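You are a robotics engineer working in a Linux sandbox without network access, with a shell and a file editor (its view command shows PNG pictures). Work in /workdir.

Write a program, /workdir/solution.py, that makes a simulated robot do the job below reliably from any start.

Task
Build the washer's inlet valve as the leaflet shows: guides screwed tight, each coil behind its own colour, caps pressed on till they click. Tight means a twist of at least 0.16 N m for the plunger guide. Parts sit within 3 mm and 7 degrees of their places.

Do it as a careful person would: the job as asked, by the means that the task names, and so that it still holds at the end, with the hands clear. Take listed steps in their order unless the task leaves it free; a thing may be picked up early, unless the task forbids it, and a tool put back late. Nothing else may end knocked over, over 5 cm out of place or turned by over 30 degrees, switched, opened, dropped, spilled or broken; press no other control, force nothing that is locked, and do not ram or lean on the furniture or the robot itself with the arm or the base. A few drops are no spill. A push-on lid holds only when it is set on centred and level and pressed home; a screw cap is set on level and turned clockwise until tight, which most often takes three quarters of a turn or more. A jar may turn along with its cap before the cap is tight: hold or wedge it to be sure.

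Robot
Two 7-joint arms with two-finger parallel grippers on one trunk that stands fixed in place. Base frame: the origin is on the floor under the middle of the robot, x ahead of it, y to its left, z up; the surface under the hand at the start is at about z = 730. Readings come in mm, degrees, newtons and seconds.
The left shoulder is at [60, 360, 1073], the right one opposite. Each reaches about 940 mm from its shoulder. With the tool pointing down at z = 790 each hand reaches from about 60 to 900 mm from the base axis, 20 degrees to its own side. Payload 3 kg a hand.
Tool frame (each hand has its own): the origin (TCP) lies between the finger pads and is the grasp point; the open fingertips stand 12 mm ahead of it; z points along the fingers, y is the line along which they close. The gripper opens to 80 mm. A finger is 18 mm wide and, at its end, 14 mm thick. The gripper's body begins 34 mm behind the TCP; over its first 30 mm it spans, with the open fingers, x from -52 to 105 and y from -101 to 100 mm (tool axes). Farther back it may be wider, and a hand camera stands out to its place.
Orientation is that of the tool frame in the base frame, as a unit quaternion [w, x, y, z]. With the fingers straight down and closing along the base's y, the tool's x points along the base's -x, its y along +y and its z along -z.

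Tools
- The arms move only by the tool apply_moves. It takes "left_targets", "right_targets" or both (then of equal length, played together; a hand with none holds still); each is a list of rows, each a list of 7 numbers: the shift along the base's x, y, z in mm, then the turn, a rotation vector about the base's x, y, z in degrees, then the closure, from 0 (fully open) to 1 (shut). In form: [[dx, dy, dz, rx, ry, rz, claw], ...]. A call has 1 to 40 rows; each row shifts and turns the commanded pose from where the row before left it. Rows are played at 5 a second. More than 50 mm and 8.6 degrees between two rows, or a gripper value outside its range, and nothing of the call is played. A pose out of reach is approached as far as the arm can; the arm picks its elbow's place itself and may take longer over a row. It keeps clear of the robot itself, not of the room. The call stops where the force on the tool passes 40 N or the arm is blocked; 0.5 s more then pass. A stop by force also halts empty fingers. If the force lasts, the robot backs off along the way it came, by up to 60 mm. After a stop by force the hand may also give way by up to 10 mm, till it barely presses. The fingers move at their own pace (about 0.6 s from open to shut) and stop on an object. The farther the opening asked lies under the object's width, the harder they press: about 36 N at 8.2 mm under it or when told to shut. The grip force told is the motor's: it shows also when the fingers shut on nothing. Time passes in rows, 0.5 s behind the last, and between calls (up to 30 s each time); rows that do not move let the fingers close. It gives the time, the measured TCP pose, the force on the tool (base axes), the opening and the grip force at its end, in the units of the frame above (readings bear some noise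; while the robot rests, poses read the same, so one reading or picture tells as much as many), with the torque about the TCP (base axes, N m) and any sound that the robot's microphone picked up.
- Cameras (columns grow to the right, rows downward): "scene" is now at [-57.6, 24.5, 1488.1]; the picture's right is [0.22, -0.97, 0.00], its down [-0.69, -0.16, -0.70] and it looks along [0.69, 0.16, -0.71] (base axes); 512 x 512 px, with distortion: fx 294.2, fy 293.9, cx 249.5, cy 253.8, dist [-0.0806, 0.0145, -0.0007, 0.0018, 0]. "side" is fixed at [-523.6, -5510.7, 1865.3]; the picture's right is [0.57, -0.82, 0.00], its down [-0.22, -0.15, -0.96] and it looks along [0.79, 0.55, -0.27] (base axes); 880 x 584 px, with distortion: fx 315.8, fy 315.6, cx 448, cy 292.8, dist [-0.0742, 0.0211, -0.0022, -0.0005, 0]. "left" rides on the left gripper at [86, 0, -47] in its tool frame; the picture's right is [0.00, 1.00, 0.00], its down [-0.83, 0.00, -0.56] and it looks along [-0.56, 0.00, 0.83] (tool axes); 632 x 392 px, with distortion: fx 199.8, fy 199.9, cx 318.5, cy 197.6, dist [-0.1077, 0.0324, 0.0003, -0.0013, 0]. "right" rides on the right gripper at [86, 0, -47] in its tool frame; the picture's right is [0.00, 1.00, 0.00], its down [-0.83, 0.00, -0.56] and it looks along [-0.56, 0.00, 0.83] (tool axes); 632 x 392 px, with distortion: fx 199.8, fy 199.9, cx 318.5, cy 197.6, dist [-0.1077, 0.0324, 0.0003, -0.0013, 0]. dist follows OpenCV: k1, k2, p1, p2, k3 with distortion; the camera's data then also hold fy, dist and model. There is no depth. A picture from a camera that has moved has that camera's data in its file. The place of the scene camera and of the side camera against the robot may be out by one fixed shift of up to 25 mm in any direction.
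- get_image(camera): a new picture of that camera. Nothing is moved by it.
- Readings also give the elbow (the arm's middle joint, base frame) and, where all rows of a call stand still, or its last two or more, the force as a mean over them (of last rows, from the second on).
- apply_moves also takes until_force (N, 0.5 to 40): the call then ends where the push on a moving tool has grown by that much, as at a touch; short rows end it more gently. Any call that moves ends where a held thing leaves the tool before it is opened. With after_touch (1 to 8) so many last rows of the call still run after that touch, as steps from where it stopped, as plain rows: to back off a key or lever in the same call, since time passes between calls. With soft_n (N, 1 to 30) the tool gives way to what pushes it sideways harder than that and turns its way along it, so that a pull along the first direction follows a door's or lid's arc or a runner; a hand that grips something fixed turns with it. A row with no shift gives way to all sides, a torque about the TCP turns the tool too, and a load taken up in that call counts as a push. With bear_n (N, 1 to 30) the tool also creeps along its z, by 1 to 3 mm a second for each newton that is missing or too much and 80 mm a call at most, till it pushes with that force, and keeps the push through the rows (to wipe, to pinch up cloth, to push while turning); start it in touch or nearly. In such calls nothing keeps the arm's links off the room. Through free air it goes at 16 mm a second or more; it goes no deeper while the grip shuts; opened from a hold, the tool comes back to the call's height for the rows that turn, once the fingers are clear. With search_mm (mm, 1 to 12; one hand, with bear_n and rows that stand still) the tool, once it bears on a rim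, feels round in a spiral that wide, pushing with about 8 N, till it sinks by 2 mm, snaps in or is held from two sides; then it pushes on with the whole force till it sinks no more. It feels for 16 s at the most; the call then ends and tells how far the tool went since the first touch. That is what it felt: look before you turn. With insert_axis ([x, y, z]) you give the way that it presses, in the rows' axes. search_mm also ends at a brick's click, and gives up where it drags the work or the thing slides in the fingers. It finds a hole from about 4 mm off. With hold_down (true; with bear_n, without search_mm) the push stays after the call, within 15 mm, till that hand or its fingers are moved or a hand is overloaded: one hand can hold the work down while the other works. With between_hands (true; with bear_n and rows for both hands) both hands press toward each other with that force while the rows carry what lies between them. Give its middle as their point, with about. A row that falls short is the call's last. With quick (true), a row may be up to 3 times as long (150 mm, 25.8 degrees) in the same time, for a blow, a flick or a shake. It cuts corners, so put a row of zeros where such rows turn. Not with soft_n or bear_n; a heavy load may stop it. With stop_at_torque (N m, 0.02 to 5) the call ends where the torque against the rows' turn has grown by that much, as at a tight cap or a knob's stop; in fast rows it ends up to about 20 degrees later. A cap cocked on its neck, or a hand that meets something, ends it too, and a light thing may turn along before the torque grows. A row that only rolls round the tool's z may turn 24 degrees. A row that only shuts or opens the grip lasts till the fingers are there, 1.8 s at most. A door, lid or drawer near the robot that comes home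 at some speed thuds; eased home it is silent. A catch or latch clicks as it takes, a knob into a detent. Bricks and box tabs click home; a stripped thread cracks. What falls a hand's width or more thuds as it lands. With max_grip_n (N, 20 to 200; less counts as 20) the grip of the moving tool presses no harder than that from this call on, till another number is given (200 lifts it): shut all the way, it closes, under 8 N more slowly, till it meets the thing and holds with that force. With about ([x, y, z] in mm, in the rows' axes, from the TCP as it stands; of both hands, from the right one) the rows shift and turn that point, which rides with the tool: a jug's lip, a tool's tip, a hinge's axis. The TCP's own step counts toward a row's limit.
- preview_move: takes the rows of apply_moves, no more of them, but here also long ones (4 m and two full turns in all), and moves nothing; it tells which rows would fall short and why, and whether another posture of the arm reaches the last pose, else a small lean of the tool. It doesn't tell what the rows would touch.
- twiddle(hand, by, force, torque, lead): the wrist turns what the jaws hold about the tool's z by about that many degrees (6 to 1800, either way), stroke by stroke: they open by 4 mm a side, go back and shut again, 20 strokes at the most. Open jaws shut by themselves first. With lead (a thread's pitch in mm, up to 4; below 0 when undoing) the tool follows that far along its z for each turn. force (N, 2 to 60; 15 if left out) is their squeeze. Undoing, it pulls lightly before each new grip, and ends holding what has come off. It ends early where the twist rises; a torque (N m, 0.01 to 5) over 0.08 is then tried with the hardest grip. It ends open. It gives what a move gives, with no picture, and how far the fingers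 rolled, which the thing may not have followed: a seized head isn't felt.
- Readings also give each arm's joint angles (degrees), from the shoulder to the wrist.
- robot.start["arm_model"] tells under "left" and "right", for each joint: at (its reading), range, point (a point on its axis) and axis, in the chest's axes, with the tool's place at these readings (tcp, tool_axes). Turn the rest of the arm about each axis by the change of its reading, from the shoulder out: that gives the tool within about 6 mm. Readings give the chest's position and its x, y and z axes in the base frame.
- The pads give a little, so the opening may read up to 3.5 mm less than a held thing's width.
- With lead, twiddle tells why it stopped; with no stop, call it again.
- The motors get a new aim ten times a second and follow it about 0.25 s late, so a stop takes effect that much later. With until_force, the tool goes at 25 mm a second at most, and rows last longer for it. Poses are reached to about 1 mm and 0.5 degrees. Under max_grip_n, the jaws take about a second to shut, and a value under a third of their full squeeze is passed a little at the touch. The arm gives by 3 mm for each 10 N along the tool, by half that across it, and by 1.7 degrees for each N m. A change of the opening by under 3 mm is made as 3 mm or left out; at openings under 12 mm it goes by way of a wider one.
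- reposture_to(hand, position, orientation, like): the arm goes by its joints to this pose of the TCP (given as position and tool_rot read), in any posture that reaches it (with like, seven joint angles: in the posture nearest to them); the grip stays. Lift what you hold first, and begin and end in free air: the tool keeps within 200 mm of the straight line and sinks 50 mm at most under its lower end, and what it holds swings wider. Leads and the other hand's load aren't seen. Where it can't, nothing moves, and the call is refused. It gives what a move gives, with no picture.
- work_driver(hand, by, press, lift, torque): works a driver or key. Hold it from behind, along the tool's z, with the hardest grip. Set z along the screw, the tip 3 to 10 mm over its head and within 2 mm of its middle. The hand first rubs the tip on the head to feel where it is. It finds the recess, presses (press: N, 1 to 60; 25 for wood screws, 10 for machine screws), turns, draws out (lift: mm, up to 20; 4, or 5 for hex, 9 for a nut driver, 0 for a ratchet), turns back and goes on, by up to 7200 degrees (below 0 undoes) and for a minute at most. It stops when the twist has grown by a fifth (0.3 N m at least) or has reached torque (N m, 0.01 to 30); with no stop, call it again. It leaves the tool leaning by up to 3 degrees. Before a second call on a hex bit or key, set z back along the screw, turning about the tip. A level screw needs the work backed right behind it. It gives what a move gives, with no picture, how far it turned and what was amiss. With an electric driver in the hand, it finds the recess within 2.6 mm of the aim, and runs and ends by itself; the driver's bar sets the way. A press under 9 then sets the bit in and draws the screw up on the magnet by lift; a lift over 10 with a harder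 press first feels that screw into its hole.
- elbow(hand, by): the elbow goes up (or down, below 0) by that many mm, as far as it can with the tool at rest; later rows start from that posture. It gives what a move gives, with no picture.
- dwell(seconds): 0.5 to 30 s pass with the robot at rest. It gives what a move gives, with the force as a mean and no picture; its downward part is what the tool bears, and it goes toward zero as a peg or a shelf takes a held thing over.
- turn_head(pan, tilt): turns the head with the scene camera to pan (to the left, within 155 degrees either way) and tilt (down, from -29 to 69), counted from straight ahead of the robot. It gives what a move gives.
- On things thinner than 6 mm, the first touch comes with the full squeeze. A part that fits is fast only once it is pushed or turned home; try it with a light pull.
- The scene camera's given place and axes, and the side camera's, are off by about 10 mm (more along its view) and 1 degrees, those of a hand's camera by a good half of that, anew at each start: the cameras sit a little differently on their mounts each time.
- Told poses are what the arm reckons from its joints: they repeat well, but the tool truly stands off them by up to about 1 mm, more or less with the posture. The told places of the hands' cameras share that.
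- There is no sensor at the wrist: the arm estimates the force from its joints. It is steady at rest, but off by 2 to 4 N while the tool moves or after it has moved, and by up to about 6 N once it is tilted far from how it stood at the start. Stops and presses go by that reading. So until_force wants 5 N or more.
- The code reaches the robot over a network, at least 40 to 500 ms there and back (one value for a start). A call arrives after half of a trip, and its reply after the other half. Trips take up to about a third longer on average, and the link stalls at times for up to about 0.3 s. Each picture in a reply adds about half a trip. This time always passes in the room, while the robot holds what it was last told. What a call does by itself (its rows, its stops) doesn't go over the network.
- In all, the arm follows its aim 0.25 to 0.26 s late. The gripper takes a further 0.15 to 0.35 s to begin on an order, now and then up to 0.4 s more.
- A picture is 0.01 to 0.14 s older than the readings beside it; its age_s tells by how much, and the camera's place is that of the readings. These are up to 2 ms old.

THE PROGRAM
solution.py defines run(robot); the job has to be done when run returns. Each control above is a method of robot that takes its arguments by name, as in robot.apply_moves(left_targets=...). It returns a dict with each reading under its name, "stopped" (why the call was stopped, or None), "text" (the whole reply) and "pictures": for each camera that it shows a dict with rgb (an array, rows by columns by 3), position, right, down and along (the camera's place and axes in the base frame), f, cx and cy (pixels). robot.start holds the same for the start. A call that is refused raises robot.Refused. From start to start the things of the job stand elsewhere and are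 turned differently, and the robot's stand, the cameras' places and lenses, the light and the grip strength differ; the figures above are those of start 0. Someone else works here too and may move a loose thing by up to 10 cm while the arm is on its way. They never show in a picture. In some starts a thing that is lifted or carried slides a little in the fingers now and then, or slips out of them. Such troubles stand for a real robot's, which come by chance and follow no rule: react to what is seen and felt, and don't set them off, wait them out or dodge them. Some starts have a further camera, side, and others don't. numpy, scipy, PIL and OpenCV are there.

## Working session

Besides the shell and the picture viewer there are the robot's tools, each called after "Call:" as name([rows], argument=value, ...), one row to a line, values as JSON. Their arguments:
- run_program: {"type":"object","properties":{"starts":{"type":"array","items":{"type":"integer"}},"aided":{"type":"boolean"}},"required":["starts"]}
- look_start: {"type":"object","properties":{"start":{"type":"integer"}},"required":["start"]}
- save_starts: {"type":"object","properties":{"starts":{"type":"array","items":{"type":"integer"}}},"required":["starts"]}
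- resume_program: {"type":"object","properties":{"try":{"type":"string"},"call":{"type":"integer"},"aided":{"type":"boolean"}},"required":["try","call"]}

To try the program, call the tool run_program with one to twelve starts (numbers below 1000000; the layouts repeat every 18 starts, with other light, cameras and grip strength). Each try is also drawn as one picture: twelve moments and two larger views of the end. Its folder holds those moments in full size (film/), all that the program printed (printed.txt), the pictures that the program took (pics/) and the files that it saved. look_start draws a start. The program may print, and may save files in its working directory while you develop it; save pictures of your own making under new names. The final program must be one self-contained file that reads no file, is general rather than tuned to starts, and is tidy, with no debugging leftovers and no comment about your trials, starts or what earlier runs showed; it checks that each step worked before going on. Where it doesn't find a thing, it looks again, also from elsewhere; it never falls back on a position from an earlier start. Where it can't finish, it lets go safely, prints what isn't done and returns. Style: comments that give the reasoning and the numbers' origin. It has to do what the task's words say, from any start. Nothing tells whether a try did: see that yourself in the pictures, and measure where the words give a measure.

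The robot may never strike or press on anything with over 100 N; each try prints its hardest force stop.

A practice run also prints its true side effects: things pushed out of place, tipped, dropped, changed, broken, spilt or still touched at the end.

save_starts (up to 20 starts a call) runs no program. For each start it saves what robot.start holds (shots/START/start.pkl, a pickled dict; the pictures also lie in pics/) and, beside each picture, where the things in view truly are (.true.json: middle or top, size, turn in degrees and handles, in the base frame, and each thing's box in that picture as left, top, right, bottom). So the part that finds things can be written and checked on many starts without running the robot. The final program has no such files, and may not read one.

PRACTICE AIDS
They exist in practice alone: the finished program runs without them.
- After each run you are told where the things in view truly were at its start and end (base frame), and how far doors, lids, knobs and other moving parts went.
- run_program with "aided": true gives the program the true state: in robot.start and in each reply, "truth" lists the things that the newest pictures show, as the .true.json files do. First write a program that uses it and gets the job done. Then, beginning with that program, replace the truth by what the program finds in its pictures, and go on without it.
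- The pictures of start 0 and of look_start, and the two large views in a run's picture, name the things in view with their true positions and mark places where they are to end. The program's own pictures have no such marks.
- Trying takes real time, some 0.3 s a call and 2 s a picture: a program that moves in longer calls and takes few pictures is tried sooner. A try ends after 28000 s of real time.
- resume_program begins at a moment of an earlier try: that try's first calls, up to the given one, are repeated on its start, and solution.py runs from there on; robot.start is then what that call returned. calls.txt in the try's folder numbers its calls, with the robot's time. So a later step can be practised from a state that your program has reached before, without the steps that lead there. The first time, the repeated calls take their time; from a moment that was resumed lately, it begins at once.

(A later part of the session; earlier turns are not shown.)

```bash
cd /workdir && ls && wc -l src/*.py dev/*.py && cat mk.sh && cat src/a_geometry.py src/b_hand.py src/c_view.py
```

```text
__pycache__
ba0.py
ba1.py
body.py
dev
devlib.py
dv.py
geo.py
lib.py
mk.sh
pics
pr.sh
rec.py
runs
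sheet.py
shots
solution.py
src
start0
tmp
  181 src/a_geometry.py
  182 src/b_hand.py
  165 src/c_view.py
  145 src/d_bench.py
   92 src/e_parts.py
  173 src/f_search.py
  275 src/g_plan.py
  461 src/h_job.py
    4 dev/ed.py
   45 dev/exp1.py
   12 dev/exp2.py
   21 dev/exp3.py
  117 dev/hooks.py
   22 dev/sum.py
 1895 total
#!/bin/bash
cd /workdir
if [ "$1" = final ]; then cat src/*.py > solution.py; else cat src/*.py dev/hooks.py > solution.py; fi
python3 -m py_compile solution.py && wc -l solution.py
import contextlib
import functools
import itertools

import cv2
import numpy as np
from scipy.ndimage import median_filter
from scipy.spatial.transform import Rotation

UP = np.array([0.0, 0.0, 1.0])
FINGERS_DOWN = np.diag([-1.0, 1.0, -1.0])


def turn(x=0.0, y=0.0, z=0.0):
    """Matrix of a rotation vector in degrees."""
    return cv2.Rodrigues(np.radians([x, y, z]))[0]


def grid(*ranges):
    """All points of a grid; each range is one value or (first, last, step)."""
    lines = [np.arange(r[0], r[1] + r[2] / 2, r[2]) if np.ndim(r) else [r] for r in ranges]
    return np.stack(np.meshgrid(*lines, indexing="ij"), -1).reshape(-1, len(ranges)).astype(float)


def unit(v):
    return v / (np.linalg.norm(v, axis=-1, keepdims=True) + 1e-12)


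def wrap(angle):
    return (angle + 180.0) % 360.0 - 180.0


def heading(v):
    return float(np.degrees(np.arctan2(v[1], v[0])))


def axes_along(axis):
    """Axes whose z is the given one, reached from upright by the shortest turn."""
    tip = np.degrees(np.arccos(np.clip(axis[2], -1, 1)))
    return turn(*(tip * turn(z=heading(axis))[:, 1]))


class Solid:
    """A box (three half sizes) or a cylinder along its z (radius, half height)."""

    def __init__(self, centre, half, axes=np.eye(3)):
        self.centre, self.half, self.axes = np.array(centre, float), np.array(half, float), axes

    def moved(self, origin, axes):
        return Solid(origin + axes @ self.centre, self.half, axes @ self.axes)

    def grown(self, by):
        return Solid(self.centre, self.half + by, self.axes)

    def distance(self, points):
        """Distance of points from the surface, below 0 inside."""
        p = np.abs((points - self.centre) @ self.axes)
        if len(self.half) == 2:
            p = np.stack([np.hypot(p[..., 0], p[..., 1]), p[..., 2]], -1)
        p = p - self.half
        return np.linalg.norm(np.maximum(p, 0), axis=-1) + np.minimum(p.max(-1), 0)

    def points(self, step):
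        """Points all over the surface."""
        def span(half):
            return np.linspace(-half, half, int(2 * half / step) + 2)
        if len(self.half) == 3:
            p = np.stack(np.meshgrid(*map(span, self.half)), -1).reshape(-1, 3)
            p = p[np.isclose(np.abs(p), self.half).any(1)]
        else:
            p = np.vstack([ring(self.half[0], z, step)[:, :3] for z in span(self.half[1])])
        return self.centre + p @ self.axes.T

    def hides(self, points, eye, shrink=0.3):
        """Whether the sight lines pass through it; shrunk, so that its own outline stays seen."""
        p, d = (points - self.centre) @ self.axes, (eye - points) @ self.axes + 1e-9
        half = self.half - shrink
        flat = slice(0, 3) if len(half) == 3 else slice(-1, None)
        a, b = (-half[flat] - p[:, flat]) / d[:, flat], (half[flat] - p[:, flat]) / d[:, flat]
        first = np.maximum(np.minimum(a, b).max(1), 0)
        last = np.minimum(np.maximum(a, b).min(1), 1)
        if len(half) == 3:
            return first < last
        p, d = p[:, :2], d[:, :2]
        nearest = np.clip(-(p * d).sum(1) / (d * d).sum(1), first, last)
        return (first < last) & (np.linalg.norm(p + nearest[:, None] * d, axis=1) < half[0])


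def box(x0, x1, y0, y1, z0, z1):
    low, high = np.array([x0, y0, z0], float), np.array([x1, y1, z1], float)
    return Solid((low + high) / 2, np.abs(high - low) / 2)


def cylinder(radius, z0, z1, x=0.0, y=0.0):
    return Solid((x, y, (z0 + z1) / 2), (radius, (z1 - z0) / 2))


def hidden(points, eye, solids):
    covered = np.zeros(len(points), bool)
    for solid in solids:
        covered |= solid.hides(points, eye)
    return covered


def clear(points, solids):
    """Whether no point lies inside a solid."""
    low, high = points.min(0), points.max(0)
    for solid in solids:
        size = np.linalg.norm(solid.half)
        if np.linalg.norm(np.clip(solid.centre, low, high) - solid.centre) < size:
            if solid.distance(points).min() < 0:
                return False
    return True


# An outline is an array of rows: a point on an edge, then the edge's direction there.

def line(a, b, step):
    a, b = np.array(a, float), np.array(b, float)
    n = max(2, int(np.linalg.norm(b - a) / step))
    share = (np.arange(n) + 0.8) / (n + 0.6)
    return np.c_[a + share[:, None] * (b - a), np.tile(unit(b - a), (n, 1))]


def ring(radius, z, step, x=0.0, y=0.0):
    t = np.linspace(0, 2 * np.pi, max(10, int(2 * np.pi * radius / step)), endpoint=False)
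    c, s = np.cos(t), np.sin(t)
    return np.c_[x + radius * c, y + radius * s, z + 0 * t, -s, c, 0 * t]


def rectangle(x0, x1, y0, y1, z, step):
    corners = [(x0, y0, z), (x1, y0, z), (x1, y1, z), (x0, y1, z)]
    return np.vstack([line(corners[i - 1], corners[i], step) for i in range(4)])


def placed(outline, origin, axes):
    return np.c_[origin + outline[:, :3] @ axes.T, outline[:, 3:] @ axes.T]


class Shape:
    """The solids of a thing, and those of its edges that show well in pictures."""

    def __init__(self, name, solids, edges):
        self.name, self.solids, self.edges = name, solids, np.vstack(edges)

    def outline(self, eye):
        return self.edges[~hidden(self.edges[:, :3], eye, self.solids)]


class Thing:
    """A shape at a place. A part's z runs from foot to top, a coil's x toward its terminals."""

    def __init__(self, kind, origin, axes=np.eye(3)):
        self.kind, self.origin, self.axes = kind, np.array(origin, float), axes
        self.axis, self.yaw = axes[:, 2], heading(axes[:, 0])
        self.tilt = float(np.degrees(np.arccos(np.clip(self.axis[2], -1, 1))))

    def solids(self):
        return self.bears(self.kind.solids)

    def at(self, points):
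        """Points of its own frame, told in the outer one."""
        return self.origin + np.asarray(points) @ self.axes.T

    def bears(self, items):
        """Solids or things of its own frame, told in the outer one."""
        return [item.moved(self.origin, self.axes) for item in items]

    def moved(self, origin, axes):
        return Thing(self.kind, origin + axes @ self.origin, axes @ self.axes)

    def shifted(self, shift, spin=np.eye(3)):
        return Thing(self.kind, self.origin + shift, spin @ self.axes)

    def outline(self, eye):
        return placed(self.kind.outline((eye - self.origin) @ self.axes), self.origin, self.axes)


def solids_of(things):
    return [solid for thing in things for solid in thing.solids]


class Failed(Exception):
    """A step didn't work; the caller may look again and try once more."""


# A pose is [x, y, z, yaw, pitch]. The jaws always close along a level line, so that they keep an
# upright part upright. At yaw 0 the camera is on the robot's side; pitch above 0 raises it.

def tool_axes(pose):
    return turn(z=pose[3]) @ turn(y=pose[4]) @ FINGERS_DOWN


def raised(pose, by):
    return pose + [0, 0, by, 0, 0]


def between(a, b, step=40.0, turn_step=7.8):
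    """Poses from a (left out) to b, within a row's limits of 50 mm and 8.6 degrees."""
    d = np.subtract(b, a)
    n = int(np.ceil(max(np.linalg.norm(d[:3]) / step, np.hypot(*d[3:]) / turn_step, 1e-6)))
    return [a + d * (i + 1) / n for i in range(n)]


class Hand:
    """One arm with its gripper and camera."""

    # From arm_model: the wrist lies 207 mm behind the TCP and 88 mm aside, and upper arm plus
    # forearm stretch to 719 mm.
    WRIST_BEHIND, WRIST_ASIDE, STRETCH = 207.0, 88.0, 712.0
    # The joints at the place of rest with the elbow up, the same for both arms.
    UPRIGHT = [-20, 10, -2, 125, 1, 45, -23]

    def __init__(self, robot, side):
        self.robot, self.side = robot, side
        self.sign = 1 if side == "left" else -1
        arm = robot.start["arm_model"][side]
        self.shoulder = np.add(robot.start["chest position"], arm["point"][0])
        self.roll_range = np.sort(self.sign * np.array(arm["range"][6]))
        # The camera in the tool frame, as the task gives it; calibration corrects both.
        self.eye = np.array([86.0, 0.0, -47.0])
        self.eye_axes = np.array([[0, -0.827, -0.562], [1, 0, 0], [0, -0.562, 0.827]])
        self.opening, self.snaps = 80.0, 0
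        # Over the table, and out of the other arm's way, which wouldn't avoid this one's camera.
        self.rest = np.array([560.0, self.sign * 570, 950, 0, 0])
        self.read(robot.start)
        self.aim = self.position, self.axes

    def read(self, reply):
        self.reply = reply
        self.snaps += any(sound in reply["text"] for sound in ("heard: snap", "heard: click"))
        self.position = np.array(reply[self.side + "_position"], float)
        w, x, y, z = reply[self.side + "_tool_rot"]
        self.axes = Rotation.from_quat([x, y, z, w]).as_matrix()
        self.gap = reply[self.side + "_finger_gap"]
        self.joints = reply[self.side + "_joint angles"]
        # The last joint tells which of the equal yaws, 360 degrees apart, the wrist is wound to.
        wound = self.bearing(self.position) + self.sign * self.joints[6]
        yaw = wound + wrap(heading(self.axes[:, 1]) - 90 - wound)
        fingers = turn(z=-yaw) @ self.axes[:, 2]
        self.pose = np.r_[self.position, yaw, np.degrees(np.arctan2(-fingers[0], -fingers[2]))]

    def bearing(self, point):
        return heading(point[:2] - self.shoulder[:2])

    def stretch(self, pose):
        """Distance from the shoulder to the wrist, with the wrist set off toward the shoulder."""
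        fingers = tool_axes(pose)[:, 2]
        arm = pose[:3] - self.WRIST_BEHIND * fingers - self.shoulder
        along = arm @ fingers
        return np.hypot(along, np.linalg.norm(arm - along * fingers) - self.WRIST_ASIDE)

    def may_turn(self, point, yaw):
        """25 degrees of the last joint are left for the elbow's drift."""
        return self.roll_range[0] + 25 < yaw - self.bearing(point) < self.roll_range[1] - 25

    def may_reach(self, pose, slack=0.0):
        """A quick estimate, to spare most questions to the robot."""
        return self.may_turn(pose, pose[3]) and self.stretch(pose) < self.STRETCH - slack

    def reaches(self, *stops):
        """Asks the robot whether the arm can follow through these poses."""
        poses = [self.pose]
        for stop in stops:
            poses += between(poses[-1], stop, 150, 45)
        return "fall short" not in self.robot.preview_move(**self.rows(poses[1:])[0])["text"]

    def drawn_in(self, pose):
        """The pose, moved toward the shoulder until the arm is no longer stretched."""
        pose = np.array(pose, float)
        while self.stretch(pose) > self.STRETCH - 15:
            pose[:2] += 5 * unit(self.shoulder[:2] - pose[:2])
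        return pose

    def rows(self, poses):
        """Rows from the aim through the poses, and the aim that they leave.

        The robot rounds each shift to 0.1 mm; rounding here keeps that from adding up.
        """
        (position, axes), rows = self.aim, []
        for pose in poses:
            shift = np.round(pose[:3] - position, 1)
            spin = Rotation.from_matrix(tool_axes(pose) @ axes.T).as_rotvec(degrees=True).round(2)
            rows.append([*map(float, np.r_[shift, spin]), 1 - self.opening / 80])
            position, axes = position + shift, turn(*spin) @ axes
        return {self.side + "_targets": rows}, (position, axes)

    def play(self, poses, **options):
        """Rows add to the last aim; a stop or the end of reach resets that to the reading."""
        rows, aim = self.rows(poses)
        self.read(self.robot.apply_moves(**rows, **options))
        lost = self.reply["stopped"] or "out of reach" in self.reply["text"]
        self.aim = (self.position, self.axes) if lost else aim
        return self.reply

    def stay(self, count, **options):
        rows = {self.side + "_targets": [[0.0] * 6 + [1 - self.opening / 80]] * count}
        self.read(self.robot.apply_moves(**rows, **options))
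        if self.reply["stopped"]:
            self.aim = self.position, self.axes

    def miss(self, pose):
        """How far the tool is from a pose; a degree counts as a millimetre."""
        return np.linalg.norm(self.pose - pose)

    def resting(self):
        return self.miss(self.rest) < 20

    def crooked(self):
        return abs(self.joints[2]) > 50

    def go(self, *stops):
        """Moves through the given poses in free air."""
        poses = [self.pose]
        for stop in stops:
            poses += between(poses[-1], stop)
        poses.append(poses[-1])
        for i in range(1, len(poses), 40):
            if self.play(poses[i:i + 40])["stopped"]:
                raise Failed(f"the {self.side} hand was stopped on its way")

    def ease_to(self, pose):
        """A slow move through free air before fine work. It ends on the aim, so it renews that."""
        if self.miss(pose) > 60 or not self.feel_to(pose, slack=6):
            raise Failed(f"the {self.side} hand didn't arrive")
        self.aim = self.position, self.axes

    def feel_to(self, pose, step=4.0, force=10, slack=1.5):
        """Moves slowly and tells whether it got there without meeting anything.

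        The force reading jumps by some newtons as the arm moves, so only two stops at one place
        are a touch. A stop takes effect 0.25 s late, which short steps make gentle.
        """
        for attempt in range(5):
            last, way = self.pose, between(self.pose, pose, step, 3)[:39]
            stopped = self.play(way + way[-1:], until_force=force)["stopped"]
            if self.miss(pose) < 1 or self.miss(way[-1]) < 6 and not stopped or attempt and self.miss(last) < 1:
                break
        return self.miss(pose) < slack

    def straighten(self):
        """Brings the elbow back up, at rest; it drifts aside when the hand passes near the trunk."""
        self.read(self.robot.reposture_to(hand=self.side, position=list(map(float, self.rest[:3])),
                                          orientation=[0, 0, 1, 0], like=self.UPRIGHT))
        self.aim = self.position, self.axes

    def feel_round(self):
        """Feels for the hole under a held part.

        The push lasts after the call, with the aim 0.4 mm a newton deeper than the tool. It is
        taken back, or the hand would spring down when it opens.
        """
        self.stay(5, bear_n=8, search_mm=4, insert_axis=[0, 0, -1])
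        self.aim = self.position - 0.4 * max(self.reply[self.side + "_force"][2], 0) * UP, self.axes
        self.play([self.pose] * 2)

    def jaws(self, opening, **options):
        self.opening = float(np.clip(opening, 0, 80))
        self.stay(3, **options)

    def look(self):
        return View(self, self.robot.get_image(camera=self.side)["pictures"][self.side])


def sample(image, pixels):
    """The image between its pixels, at an array of (column, row) of any shape."""
    flat = pixels.reshape(-1, 2).astype(np.float32)
    grid = np.pad(flat, ((0, -len(flat) % 512 or 512), (0, 0))).reshape(-1, 512, 2)
    values = cv2.remap(image, grid, None, cv2.INTER_LINEAR)
    return values.reshape(-1, *image.shape[2:])[:len(flat)].reshape(
        pixels.shape[:-1] + image.shape[2:])


class View:
    """A hand camera's picture. Its place follows from the tool's, through the calibrated mount."""

    def __init__(self, hand, picture):
        self.hand, self.position, self.axes, self.gap = hand, hand.position, hand.axes, hand.gap
        self.focus = np.float32([picture["f"], picture["fy"]])
        self.middle = np.float32([picture["cx"], picture["cy"]])
        self.dist = np.float32(picture["dist"])
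        self.rgb = cv2.GaussianBlur(picture["rgb"].astype(np.float32), (0, 0), 0.6)
        self.size = np.array(self.rgb.shape[1::-1])
        # In logarithms, shadows and colour casts only add a constant.
        self.tone = np.log(self.rgb + 12)
        # Edge direction as a doubled angle, since steel may be darker or brighter than its
        # ground; the length levels off at 1 above 4 % contrast a pixel, clear of wood grain.
        soft = cv2.GaussianBlur(self.tone, (0, 0), 0.6)
        gx, gy = (cv2.Sobel(soft, -1, *order, scale=1 / 8) for order in ((1, 0), (0, 1)))
        power = (gx * gx + gy * gy).mean(2) + 0.04 ** 2
        self.edges = np.dstack([(gx * gx - gy * gy).mean(2), 2 * (gx * gy).mean(2)])
        self.edges /= power[..., None]

    @property
    def eye(self):
        return self.position + self.axes @ self.hand.eye

    def local(self, origin, axes):
        """A frame, told in the camera's axes."""
        camera = self.axes @ self.hand.eye_axes
        return camera.T @ (origin - self.eye), camera.T @ axes

    def lens(self, points):
        """Pixels of points in the camera's axes, by OpenCV's model; far outside if unseen."""
        k1, k2, p1, p2, _ = self.dist
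        depth = np.maximum(points[..., 2], 1e-3)
        x, y = np.clip(points[..., 0] / depth, -3, 3), np.clip(points[..., 1] / depth, -3, 3)
        r = x * x + y * y
        bend = 1 + r * (k1 + k2 * r) + 2 * (p1 * y + p2 * x)
        return np.stack([x * bend + p2 * r, y * bend + p1 * r], -1) * self.focus + self.middle

    def pixels(self, points):
        return self.lens((points - self.eye) @ (self.axes @ self.hand.eye_axes))

    def inside(self, pixels):
        return ((pixels > 4) & (pixels < self.size - 5)).all(-1)

    def shows(self, points, solids=()):
        """Whether points lie in the picture, and neither behind the hand nor behind solids."""
        own = hidden((points - self.position) @ self.axes, self.hand.eye, gripper(self.gap))
        return self.inside(self.pixels(points)) & ~own & ~hidden(points, self.eye, solids)

    def seen(self, outline, solids=()):
        return outline[self.shows(outline[:, :3], solids)]

    def trace(self, outline, origin, axes):
        """Pixels of an outline whose frame is given in the camera's axes, and its normals."""
        seen = placed(outline, origin, axes)
        pixels = self.lens(seen[:, :3])
        along = unit(self.lens(seen[:, :3] + 0.1 * seen[:, 3:]) - pixels)
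        return pixels, along[:, ::-1] * [-1, 1]

    def agreement(self, outline, shifts=np.zeros((1, 3))):
        """For each shift and outline point: 1 on an edge that runs along, -1 across, 0 on none."""
        origin, axes = self.local(np.zeros(3), np.eye(3))
        nx, ny = self.trace(outline, origin, axes)[1].T
        points = np.float32(origin + outline[:, :3] @ axes.T) + np.float32(shifts @ axes.T)[:, None]
        edges = sample(self.edges, self.lens(points))
        return edges[..., 0] * (nx * nx - ny * ny) + edges[..., 1] * 2 * nx * ny

    def nearest_edges(self, pixels, normals, reach):
        """Shift along each normal to the strongest edge near by, and a weight for it."""
        shifts = np.arange(-reach - 0.75, reach + 0.76, 0.25)
        across = pixels[:, None] + shifts[:, None] * normals[:, None]
        along = normals[:, None, ::-1] * [-1, 1]
        colour = sum(sample(self.rgb, across + k * along) for k in (-1, 0, 1)) / 3
        slope = np.linalg.norm(colour[:, 4:] - colour[:, :-4], axis=2)
        before, here, after = slope[:, :-2], slope[:, 1:-1], slope[:, 2:]
        shifts = shifts[3:-3]
        peaks = here * (here >= before) * (here > after)
        best = np.arange(len(peaks)), np.argmax(peaks * np.exp(-(shifts / reach) ** 2), 1)
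        bow = np.minimum(before[best] - 2 * here[best] + after[best], -1e-6)
        shift = shifts[best[1]] + 0.125 * np.clip((before[best] - after[best]) / bow, -1, 1)
        contrast = peaks[best] / (colour.mean((1, 2)) + 30)
        return shift, contrast ** 2 / (contrast ** 2 + 0.08 ** 2)


def fit_edges(sights, spreads, reaches):
    """Small corrections that lay outlines on the pictures' edges, by robust Gauss-Newton steps.

    A sight is (view, outline, frame); frame(corrections) is the outline's frame in the camera's
    axes. spreads are the corrections' expected sizes, reaches the search widths in pixels.
    """
    x = np.zeros(len(spreads))
    stiffness = np.diag(1 / np.square(spreads))
    for reach in reaches:
        slopes, shifts, weights = [np.zeros((0, len(x)))], [[]], [[]]
        for view, outline, frame in sights:
            if len(outline):
                pixels, normals = view.trace(outline, *frame(x))
                shift, weight = view.nearest_edges(pixels, normals, reach)
                moved = [view.lens(placed(outline, *frame(x + 0.01 * e))[:, :3]) - pixels
                         for e in np.eye(len(x))]
                slopes.append((np.array(moved) * normals).sum(2).T / 0.01)
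                shifts.append(shift)
                weights.append(weight)
        slopes, shifts, weights = map(np.concatenate, (slopes, shifts, weights))
        step = np.zeros(len(x))
        for width in (0.6 * reach, 0.4 * reach, 0.3 * reach, 0.3 * reach):
            trusted = slopes.T * weights / (1 + ((shifts - slopes @ step) / width) ** 2)
            step = np.linalg.solve(trusted @ slopes + stiffness, trusted @ shifts - stiffness @ x)
        x += step
    return x


def match(thing, views, solids, shifts=np.zeros((1, 3)), most=1000):
    """For each shift: how well the thing's outline meets the pictures' edges, 1 at best."""
    found = [view.agreement(seen[::len(seen) // most + 1], shifts) for view in views
             if len(seen := view.seen(thing.outline(view.eye), solids))]
    return np.hstack(found + [np.zeros((len(shifts), 3))]).mean(1)


def scan(thing, views, solids, reach, swing=np.zeros(3), axes=np.eye(3)):
    """Tries all shifts within reach along the axes, and turns up to the swing's rotation vector."""
    step = max(1, max(reach) // 9)
    shifts = grid(*[(-far, far, step) for far in reach]) @ axes.T
    shares = np.linspace(-1, 1, 9) if np.any(swing) else [0]
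    turned = [thing.shifted(0, turn(*share * (axes @ swing))) for share in shares]
    scores = np.array([match(t, views, solids, shifts, 90) - 0.02 * abs(share)
                       for t, share in zip(turned, shares)])
    scores -= 0.04 * np.linalg.norm(shifts, axis=1) / max(reach)
    i, j = np.unravel_index(scores.argmax(), scores.shape)
    return turned[i].shifted(shifts[j])


def fit(thing, views, solids, spreads, axes=np.eye(3)):
    """Lays the outline on the edges; spreads free its shift along, and its turn about, the axes."""
    free = np.flatnonzero(spreads)

    def changed(x):
        change = np.zeros(6)
        change[free] = x
        return axes @ change[:3], turn(*axes @ change[3:])

    def frame(view, x):
        shift, spin = changed(x)
        return view.local(thing.origin + shift, spin)

    sights = [(view, placed(view.seen(thing.outline(view.eye), solids), -thing.origin, np.eye(3)),
               functools.partial(frame, view)) for view in views]
    return thing.shifted(*changed(fit_edges(sights, np.take(spreads, free), (3, 2, 1.5))))


def measure(thing, views, solids, spreads, reach, swing=np.zeros(3), axes=np.eye(3)):
    """The thing as the views show it near where it is expected, and how well it matches there."""
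    thing = fit(scan(thing, views, solids, reach, swing, axes), views, solids, spreads, axes)
    return thing, match(thing, views, solids)[0]
```

```bash
cd /workdir && cat src/d_bench.py src/e_parts.py
```

```text
# The hand in the tool frame. The task gives the fingers' size and the body's span; the rest is
# measured in the hand camera's own pictures.
TIP = 12.4


def fingers(gap):
    return [box(-wide, wide, s * (gap / 2 + inner), s * (gap / 2 + outer), back, front)
            for s in (-1, 1) for wide, inner, outer, back, front in (
                (9, 0, 14.5, -7, TIP), (10, 7, 23, -20, -7), (12, 7, 29, -34, -20))]


def gripper(gap):
    """What the hand's own camera sees of it."""
    return fingers(gap) + [box(-20, 20, -102, 102, -60, -34)]


@functools.cache
def hand_points(gap):
    """The hand's surface; what lies behind the fingers is 3 mm larger all round than it is."""
    body = [box(-23, 23, -105, 105, -60, -33), box(-58, -20, -21, 21, -95, -42),
            Solid((93, 0, -67), (16, 18, 17), turn(y=-34)), box(20, 85, -18, 18, -100, -68)]
    wrist = [box(-30, 30, -105, 105, -165, -60), cylinder(48, -280, -120)]
    return np.vstack([solid.points(step) for solids, step in ((fingers(gap), 5), (body, 9), (wrist, 25))
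                      for solid in solids])


def pad_outline(gap):
    """The fingertips' edges on the camera's side; the black pad ends 9.3 mm from its face."""
    edges = []
    for s in (-1, 1):
        y = s * (gap / 2 + np.array([2.5, 7, 9.3, 14.2]))
        edges += [line((9, y[0], 8.6), (9, y[3], 8.6), 1.5),
                  line((9, y[0], -6.7), (9, y[2], -6.7), 1.5),
                  line((-8.1, y[0], -6.7), (-8.1, y[1], -6.7), 1.2),
                  line((9, y[2], 8), (9, y[2], -6), 1.5), line((9, y[3], 8), (9, y[3], -6), 2.5)]
    return np.vstack(edges)


# Board, valve body and leaflet, measured in pictures. The valve's frame lies on the board under
# the middle seat, with x from the inlet toward the seats; the board's is where the valve stands at
# first. The leaflet puts each coil behind the label of its colour.
SEATS = {"red": 64.0, "blue": 0.0, "yellow": -64.0}
INLET = -58.0
TABLE, PLATE, BLOCK = -10.0, 8.0, 30.0
# The task gives the table's height roughly; calibration finds the true one.
BOARD_HEIGHT = 730 - TABLE
LABELS = [rectangle(-92, -77.8, y - 21, y + 21, PLATE + 1, 4.5) for y in SEATS.values()]
VALVE = Shape("valve body",
              [box(-96, 40, -100, 100, 0, PLATE), box(-21.6, 21.6, -87.6, 87.6, 0, BLOCK),
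               box(-46, 0, -12, 12, 0, BLOCK - 2), cylinder(15, 0, 42, INLET)]
              + [cylinder(16, 0, 38, 0, y) for y in SEATS.values()]
              + [box(0, 48, y - 7, y + 7, PLATE, 26) for y in SEATS.values()],
              [rectangle(-96, 40, -100, 100, PLATE, 7), ring(10.7, 42.4, 3, INLET),
               rectangle(-21.6, 21.6, -87.6, 87.6, BLOCK, 4), *LABELS])
BOARD = Shape("board",
              [box(-600, 900, -900, 900, TABLE - 400, TABLE), box(-241, 99, -330, 330, TABLE, 0),
               box(-215, -97, 136, 164, 0, 12.5)],
              [rectangle(-241, 99, -330, 330, z, 1.5) for z in (TABLE, 0)]
              + [rectangle(-215, -97, 136, 164, z, 1.5) for z in (0, 12.5)]
              + [ring(5, 12.5, 1.5, x, 150) for x in (-111, -156, -201)]
              + [rectangle(-238, -220, -62, 62, 0.5, 1.5)])
# An A3 sheet that leans back by 30 degrees. Its frame lies in the middle of its lower edge, with x
# up the sheet. The solid is 6 mm larger all round for the fit's error, and covers the prop too.
LEAFLET = Shape("leaflet", [box(-20, 306, -216, 216, -90, 3)], [rectangle(0, 297, -210, 210, 0, 10)])


def spot_valve(views, board_height):
    """Looks for the valve's three coloured labels on their grey plate, in plan views of 2 mm cells."""
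    labels = np.full((18, 106, 3), (200, 150, 90), np.float32)
    labels[5:, 3:103] = 90, 98, 115
    for y, colour in zip(SEATS.values(), ((215, 70, 65), (70, 115, 190), (215, 200, 80))):
        labels[7:14, int(y / 2) + 43:int(y / 2) + 64] = colour
    labels = np.log(cv2.GaussianBlur(labels, (0, 0), 0.8) + 12)
    corner = np.array([-105, -105, PLATE])
    cells = grid((200, 1000, 2), (-600, 600, 2), board_height + PLATE).reshape(401, 601, 3)
    best, valve = 0.6, None
    for view, yaw in itertools.product(views, range(-40, 41, 5)):
        points = cells @ turn(z=yaw).T
        pixels = view.pixels(points)
        plan = sample(view.tone, np.clip(pixels, 0, view.size - 1))
        plan -= 0.7 * plan.mean(2, keepdims=True)
        likeness = cv2.matchTemplate(
            plan, labels - 0.7 * labels.mean(2, keepdims=True), cv2.TM_CCOEFF_NORMED)
        likeness *= view.inside(pixels)[9:-8, 53:-52]
        if likeness.max() > best:
            best = likeness.max()
            found = points[np.unravel_index(likeness.argmax(), likeness.shape)]
            valve = Thing(VALVE, found - turn(z=yaw) @ corner, turn(z=yaw))
    return valve


def centre_on_pads(hand, views):
    """Shifts the camera's mount until the fingertips are seen where they are."""
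    shifts = grid((-16, 16, 0.8), (-16, 16, 0.8), (-28, 28, 1.6)) @ hand.eye_axes.T
    score = sum(v.agreement(placed(pad_outline(v.gap)[::2], v.position, v.axes),
                            -shifts @ v.axes.T).mean(1) for v in views)
    hand.eye = hand.eye + shifts[score.argmax()]


def calibrate(valve, hands, views):
    """Fits the valve's place and both cameras' mounts to the valve's and the fingertips' edges."""
    def frame(view, origin, axes, on_valve, x):
        origin, axes = view.local(origin, axes)
        shift, spin = (x[:3], x[3]) if on_valve else (np.zeros(3), 0)
        mount = x[4:].reshape(-1, 6)[hands.index(view.hand)]
        back = turn(*mount[3:]).T
        return back @ (origin + axes @ shift - mount[:3]), back @ axes @ turn(z=spin)

    for hand in hands:
        centre_on_pads(hand, [view for view in views if view.hand is hand][:3])
    # Seen through an uncalibrated camera, the valve may seem some 20 mm and 4 degrees off.
    valve = scan(valve, views[::2], [], (24, 24, 12), (0, 0, 4))
    for reaches in ((5, 4, 3), (2, 1.5)):
        sights = []
        for view in views:
            points = valve.at(VALVE.edges[:, :3])
            near = np.linalg.norm(points - view.eye, axis=1) < 330
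            sights += [(view, VALVE.edges[near & view.shows(points, valve.solids)],
                        functools.partial(frame, view, valve.origin, valve.axes, True)),
                       (view, pad_outline(view.gap),
                        functools.partial(frame, view, view.position, view.axes, False))]
        x = fit_edges(sights, [5, 5, 5, 2] + [3, 3, 3, 1, 1, 1] * len(hands), reaches)
        valve = valve.shifted(valve.axes @ x[:3], turn(z=x[3]))
        for hand, mount in zip(hands, x[4:].reshape(-1, 6)):
            hand.eye = hand.eye + hand.eye_axes @ mount[:3]
            hand.eye_axes = hand.eye_axes @ turn(*mount[3:])
    return valve


def find_leaflet(board, views):
    """Searches behind the board for the sheet's lower edge and its two sides."""
    edges = np.vstack([line((0, -210, 0), (0, 210, 0), 40)]
                      + [line((0, y, 0), (120, y, 0), 30) for y in (-210, 210)])
    best, leaflet = -1.0, Thing(LEAFLET, board.origin, board.axes @ turn(y=-60))
    for spins, shifts in ((np.arange(-30, 31, 1.5), grid((104, 330, 2), (-400, 400, 10), TABLE + 3)),
                          (np.arange(-1, 1.1, 0.5), grid((-4, 4, 1), (-30, 30, 1.5), 0))):
        base, shifts = leaflet, shifts @ turn(z=leaflet.yaw).T
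        for spin in spins:
            outline = placed(edges, base.origin, turn(z=spin) @ base.axes)
            score = sum(view.agreement(outline, shifts).mean(1) for view in views)
            if score.max() > best:
                best, leaflet = score.max(), base.shifted(shifts[score.argmax()], turn(z=spin))
    return leaflet


class Kind(Shape):
    """A part's shape: cylinders (radius, from, to) and sharp rims (radius, height) over its foot.

    Tilts are the ways it can rest other than upright.
    """

    def __init__(self, name, height, cylinders, rims, paint, tilts=(90,), reversible=False):
        self.height, self.paint, self.tilts, self.reversible = height, paint, tilts, reversible
        self.cylinders = np.array(cylinders, float) - [0, height / 2, height / 2]
        super().__init__(name, [cylinder(*c) for c in self.cylinders],
                         [ring(r, z - height / 2, 2.0) for r, z in rims])
        self.size = np.hypot(self.cylinders[:, 0].max(), height / 2)
        self.points = np.vstack([solid.points(4) for solid in self.solids])
        # For the search: 36 outline points for each elevation of the eye, which lies toward x.
        outlines = [self.outline(200 * turn(y=-e)[:, 0]) for e in np.linspace(-89, 89, 31)]
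        self.outlines = np.float32([o[np.linspace(0, len(o) - 1, 36).astype(int)] for o in outlines])

    def outline(self, eye):
        """The rims and the cylinders' contours that this eye can see."""
        edges = [self.edges]
        for radius, low, high in self.cylinders:
            if np.hypot(*eye[:2]) > radius + 5:
                graze = np.degrees(np.arccos(radius / np.hypot(*eye[:2])))
                for angle in np.radians(heading(eye) + np.array([-graze, graze])):
                    x, y = radius * np.cos(angle), radius * np.sin(angle)
                    edges.append(line((x, y, low), (x, y, high), 2.0))
        edges = np.vstack(edges)
        return edges[~hidden(edges[:, :3], eye, self.solids)]

    def rest_height(self, tilt):
        """Height of the middle over the lowest point."""
        if tilt % 180 == 0:
            return self.height / 2
        radius, ends = self.cylinders[:, :1], self.cylinders[:, 1:]
        return np.max(radius * np.sin(np.radians(tilt)) - ends * np.cos(np.radians(tilt)))


# Paints against the board's wood, in logarithms: red/green, blue/green and brightness, then how
# far each varies with the light.
PAINTS = {"black": ((-0.03, 0.10, -1.50), (0.18, 0.25, 0.40)),
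          "plain": ((-0.03, 0.05, -0.30), (0.22, 0.35, 0.75)),
          "green": ((-0.42, -0.22, -0.80), (0.22, 0.30, 0.80)),
          "orange": ((0.42, -0.42, -0.60), (0.18, 0.30, 0.70)),
          "red": ((0.63, -0.05, -1.10), (0.22, 0.22, 0.60)),
          "blue": ((-0.20, 0.50, -0.95), (0.20, 0.22, 0.50)),
          "yellow": ((0.11, -0.82, -0.80), (0.15, 0.28, 0.60))}

# Sizes as the edges show in pictures. A stepped part that lies on both its widths is tilted past
# level; a short one may also lean on an edge.
DIAPHRAGM = Kind("diaphragm", 22, [(12.3, 0.3, 3.3), (8.2, 3.3, 22)],
                 [(12.3, 0.3), (12.3, 3.3), (8.1, 22)], "black", (35, 103, 180))
PLUNGER = Kind("plunger", 36, [(4.85, 0.3, 35.7)], [(4.5, 0.3), (4.5, 35.7)], "plain",
               reversible=True)
GUIDE = Kind("guide", 62, [(19.6, 0, 27.3), (8.4, 27.3, 61)],
             [(19.6, 0), (17, 0), (19.6, 27.3), (8.4, 27.3), (7.1, 62.2)], "plain", (90, 108.5))
COILS = {colour: Kind(colour + " coil", 26, [(17.7, 0, 26)],
                      [(17.7, 0), (8.8, 0), (17.7, 26), (8.8, 26)], colour, reversible=True)
         for colour in SEATS}
CAP = Kind("cap", 13, [(11.9, 0.3, 12.8)], [(11.9, 0.3), (9, 0.3), (11.4, 13)], "green",
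           (35, 90, 180))
FILTER = Kind("filter", 44, [(9.8, 0.7, 26.5), (6.5, 26.5, 43.7)],
              [(9.7, 0.7), (9.9, 23.4), (9.9, 26.5), (6.5, 43.7)], "orange", (90, 101))


# A coil's two terminals are plates 8 mm apart that stand out by 5 mm at half its height.
TERMINALS = np.vstack([line((x0, y + aside, z0), (22.7, y + aside, z1), 0.9) for y in (-4, 4)
                       for x0, aside, z0, z1 in ((18, -0.6, 3, 3), (18, 0.6, 3, 3), (18, 0, -3, -3),
                                                 (22.7, 0, -3, 3))])
TERMINAL_FACES = np.vstack([grid((18.2, 22.2, 1), (-4, 4, 8), z) for z in (-2.5, 0, 2, 3)])


def turned_to_terminals(coil, views, solids, trust=0.0):
    """The standing coil with its x toward the terminals, which show by their edges and colour.

    They score 0.5 to 1. Trust is added at the heading that the coil is thought to have.
    """
    solids = solids + [solid.grown(1) for solid in coil.solids]
    outline = np.vstack([placed(TERMINALS, coil.origin, turn(z=yaw)) for yaw in range(360)])
    faces = np.array([coil.origin + TERMINAL_FACES @ turn(z=yaw).T for yaw in range(360)])
    total, count = np.zeros((2, 360)), np.full((2, 360), 8.0)
    for view in views:
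        tone = sample(view.tone, view.pixels(faces))
        odd = np.linalg.norm(tone - median_filter(tone, (61, 1, 1), mode="wrap"), axis=2)
        for i, (points, score) in enumerate(((outline[:, :3], view.agreement(outline)),
                                             (faces.reshape(-1, 3), odd / (odd + 0.3)))):
            shown = view.shows(points, solids).reshape(360, -1)
            total[i] += (score.reshape(360, -1) * shown).sum(1)
            count[i] += shown.sum(1)
    score = (total / count).sum(0) + trust * (np.abs(wrap(np.arange(360) - coil.yaw)) < 4)
    return Thing(coil.kind, coil.origin, turn(z=score.argmax()))
```

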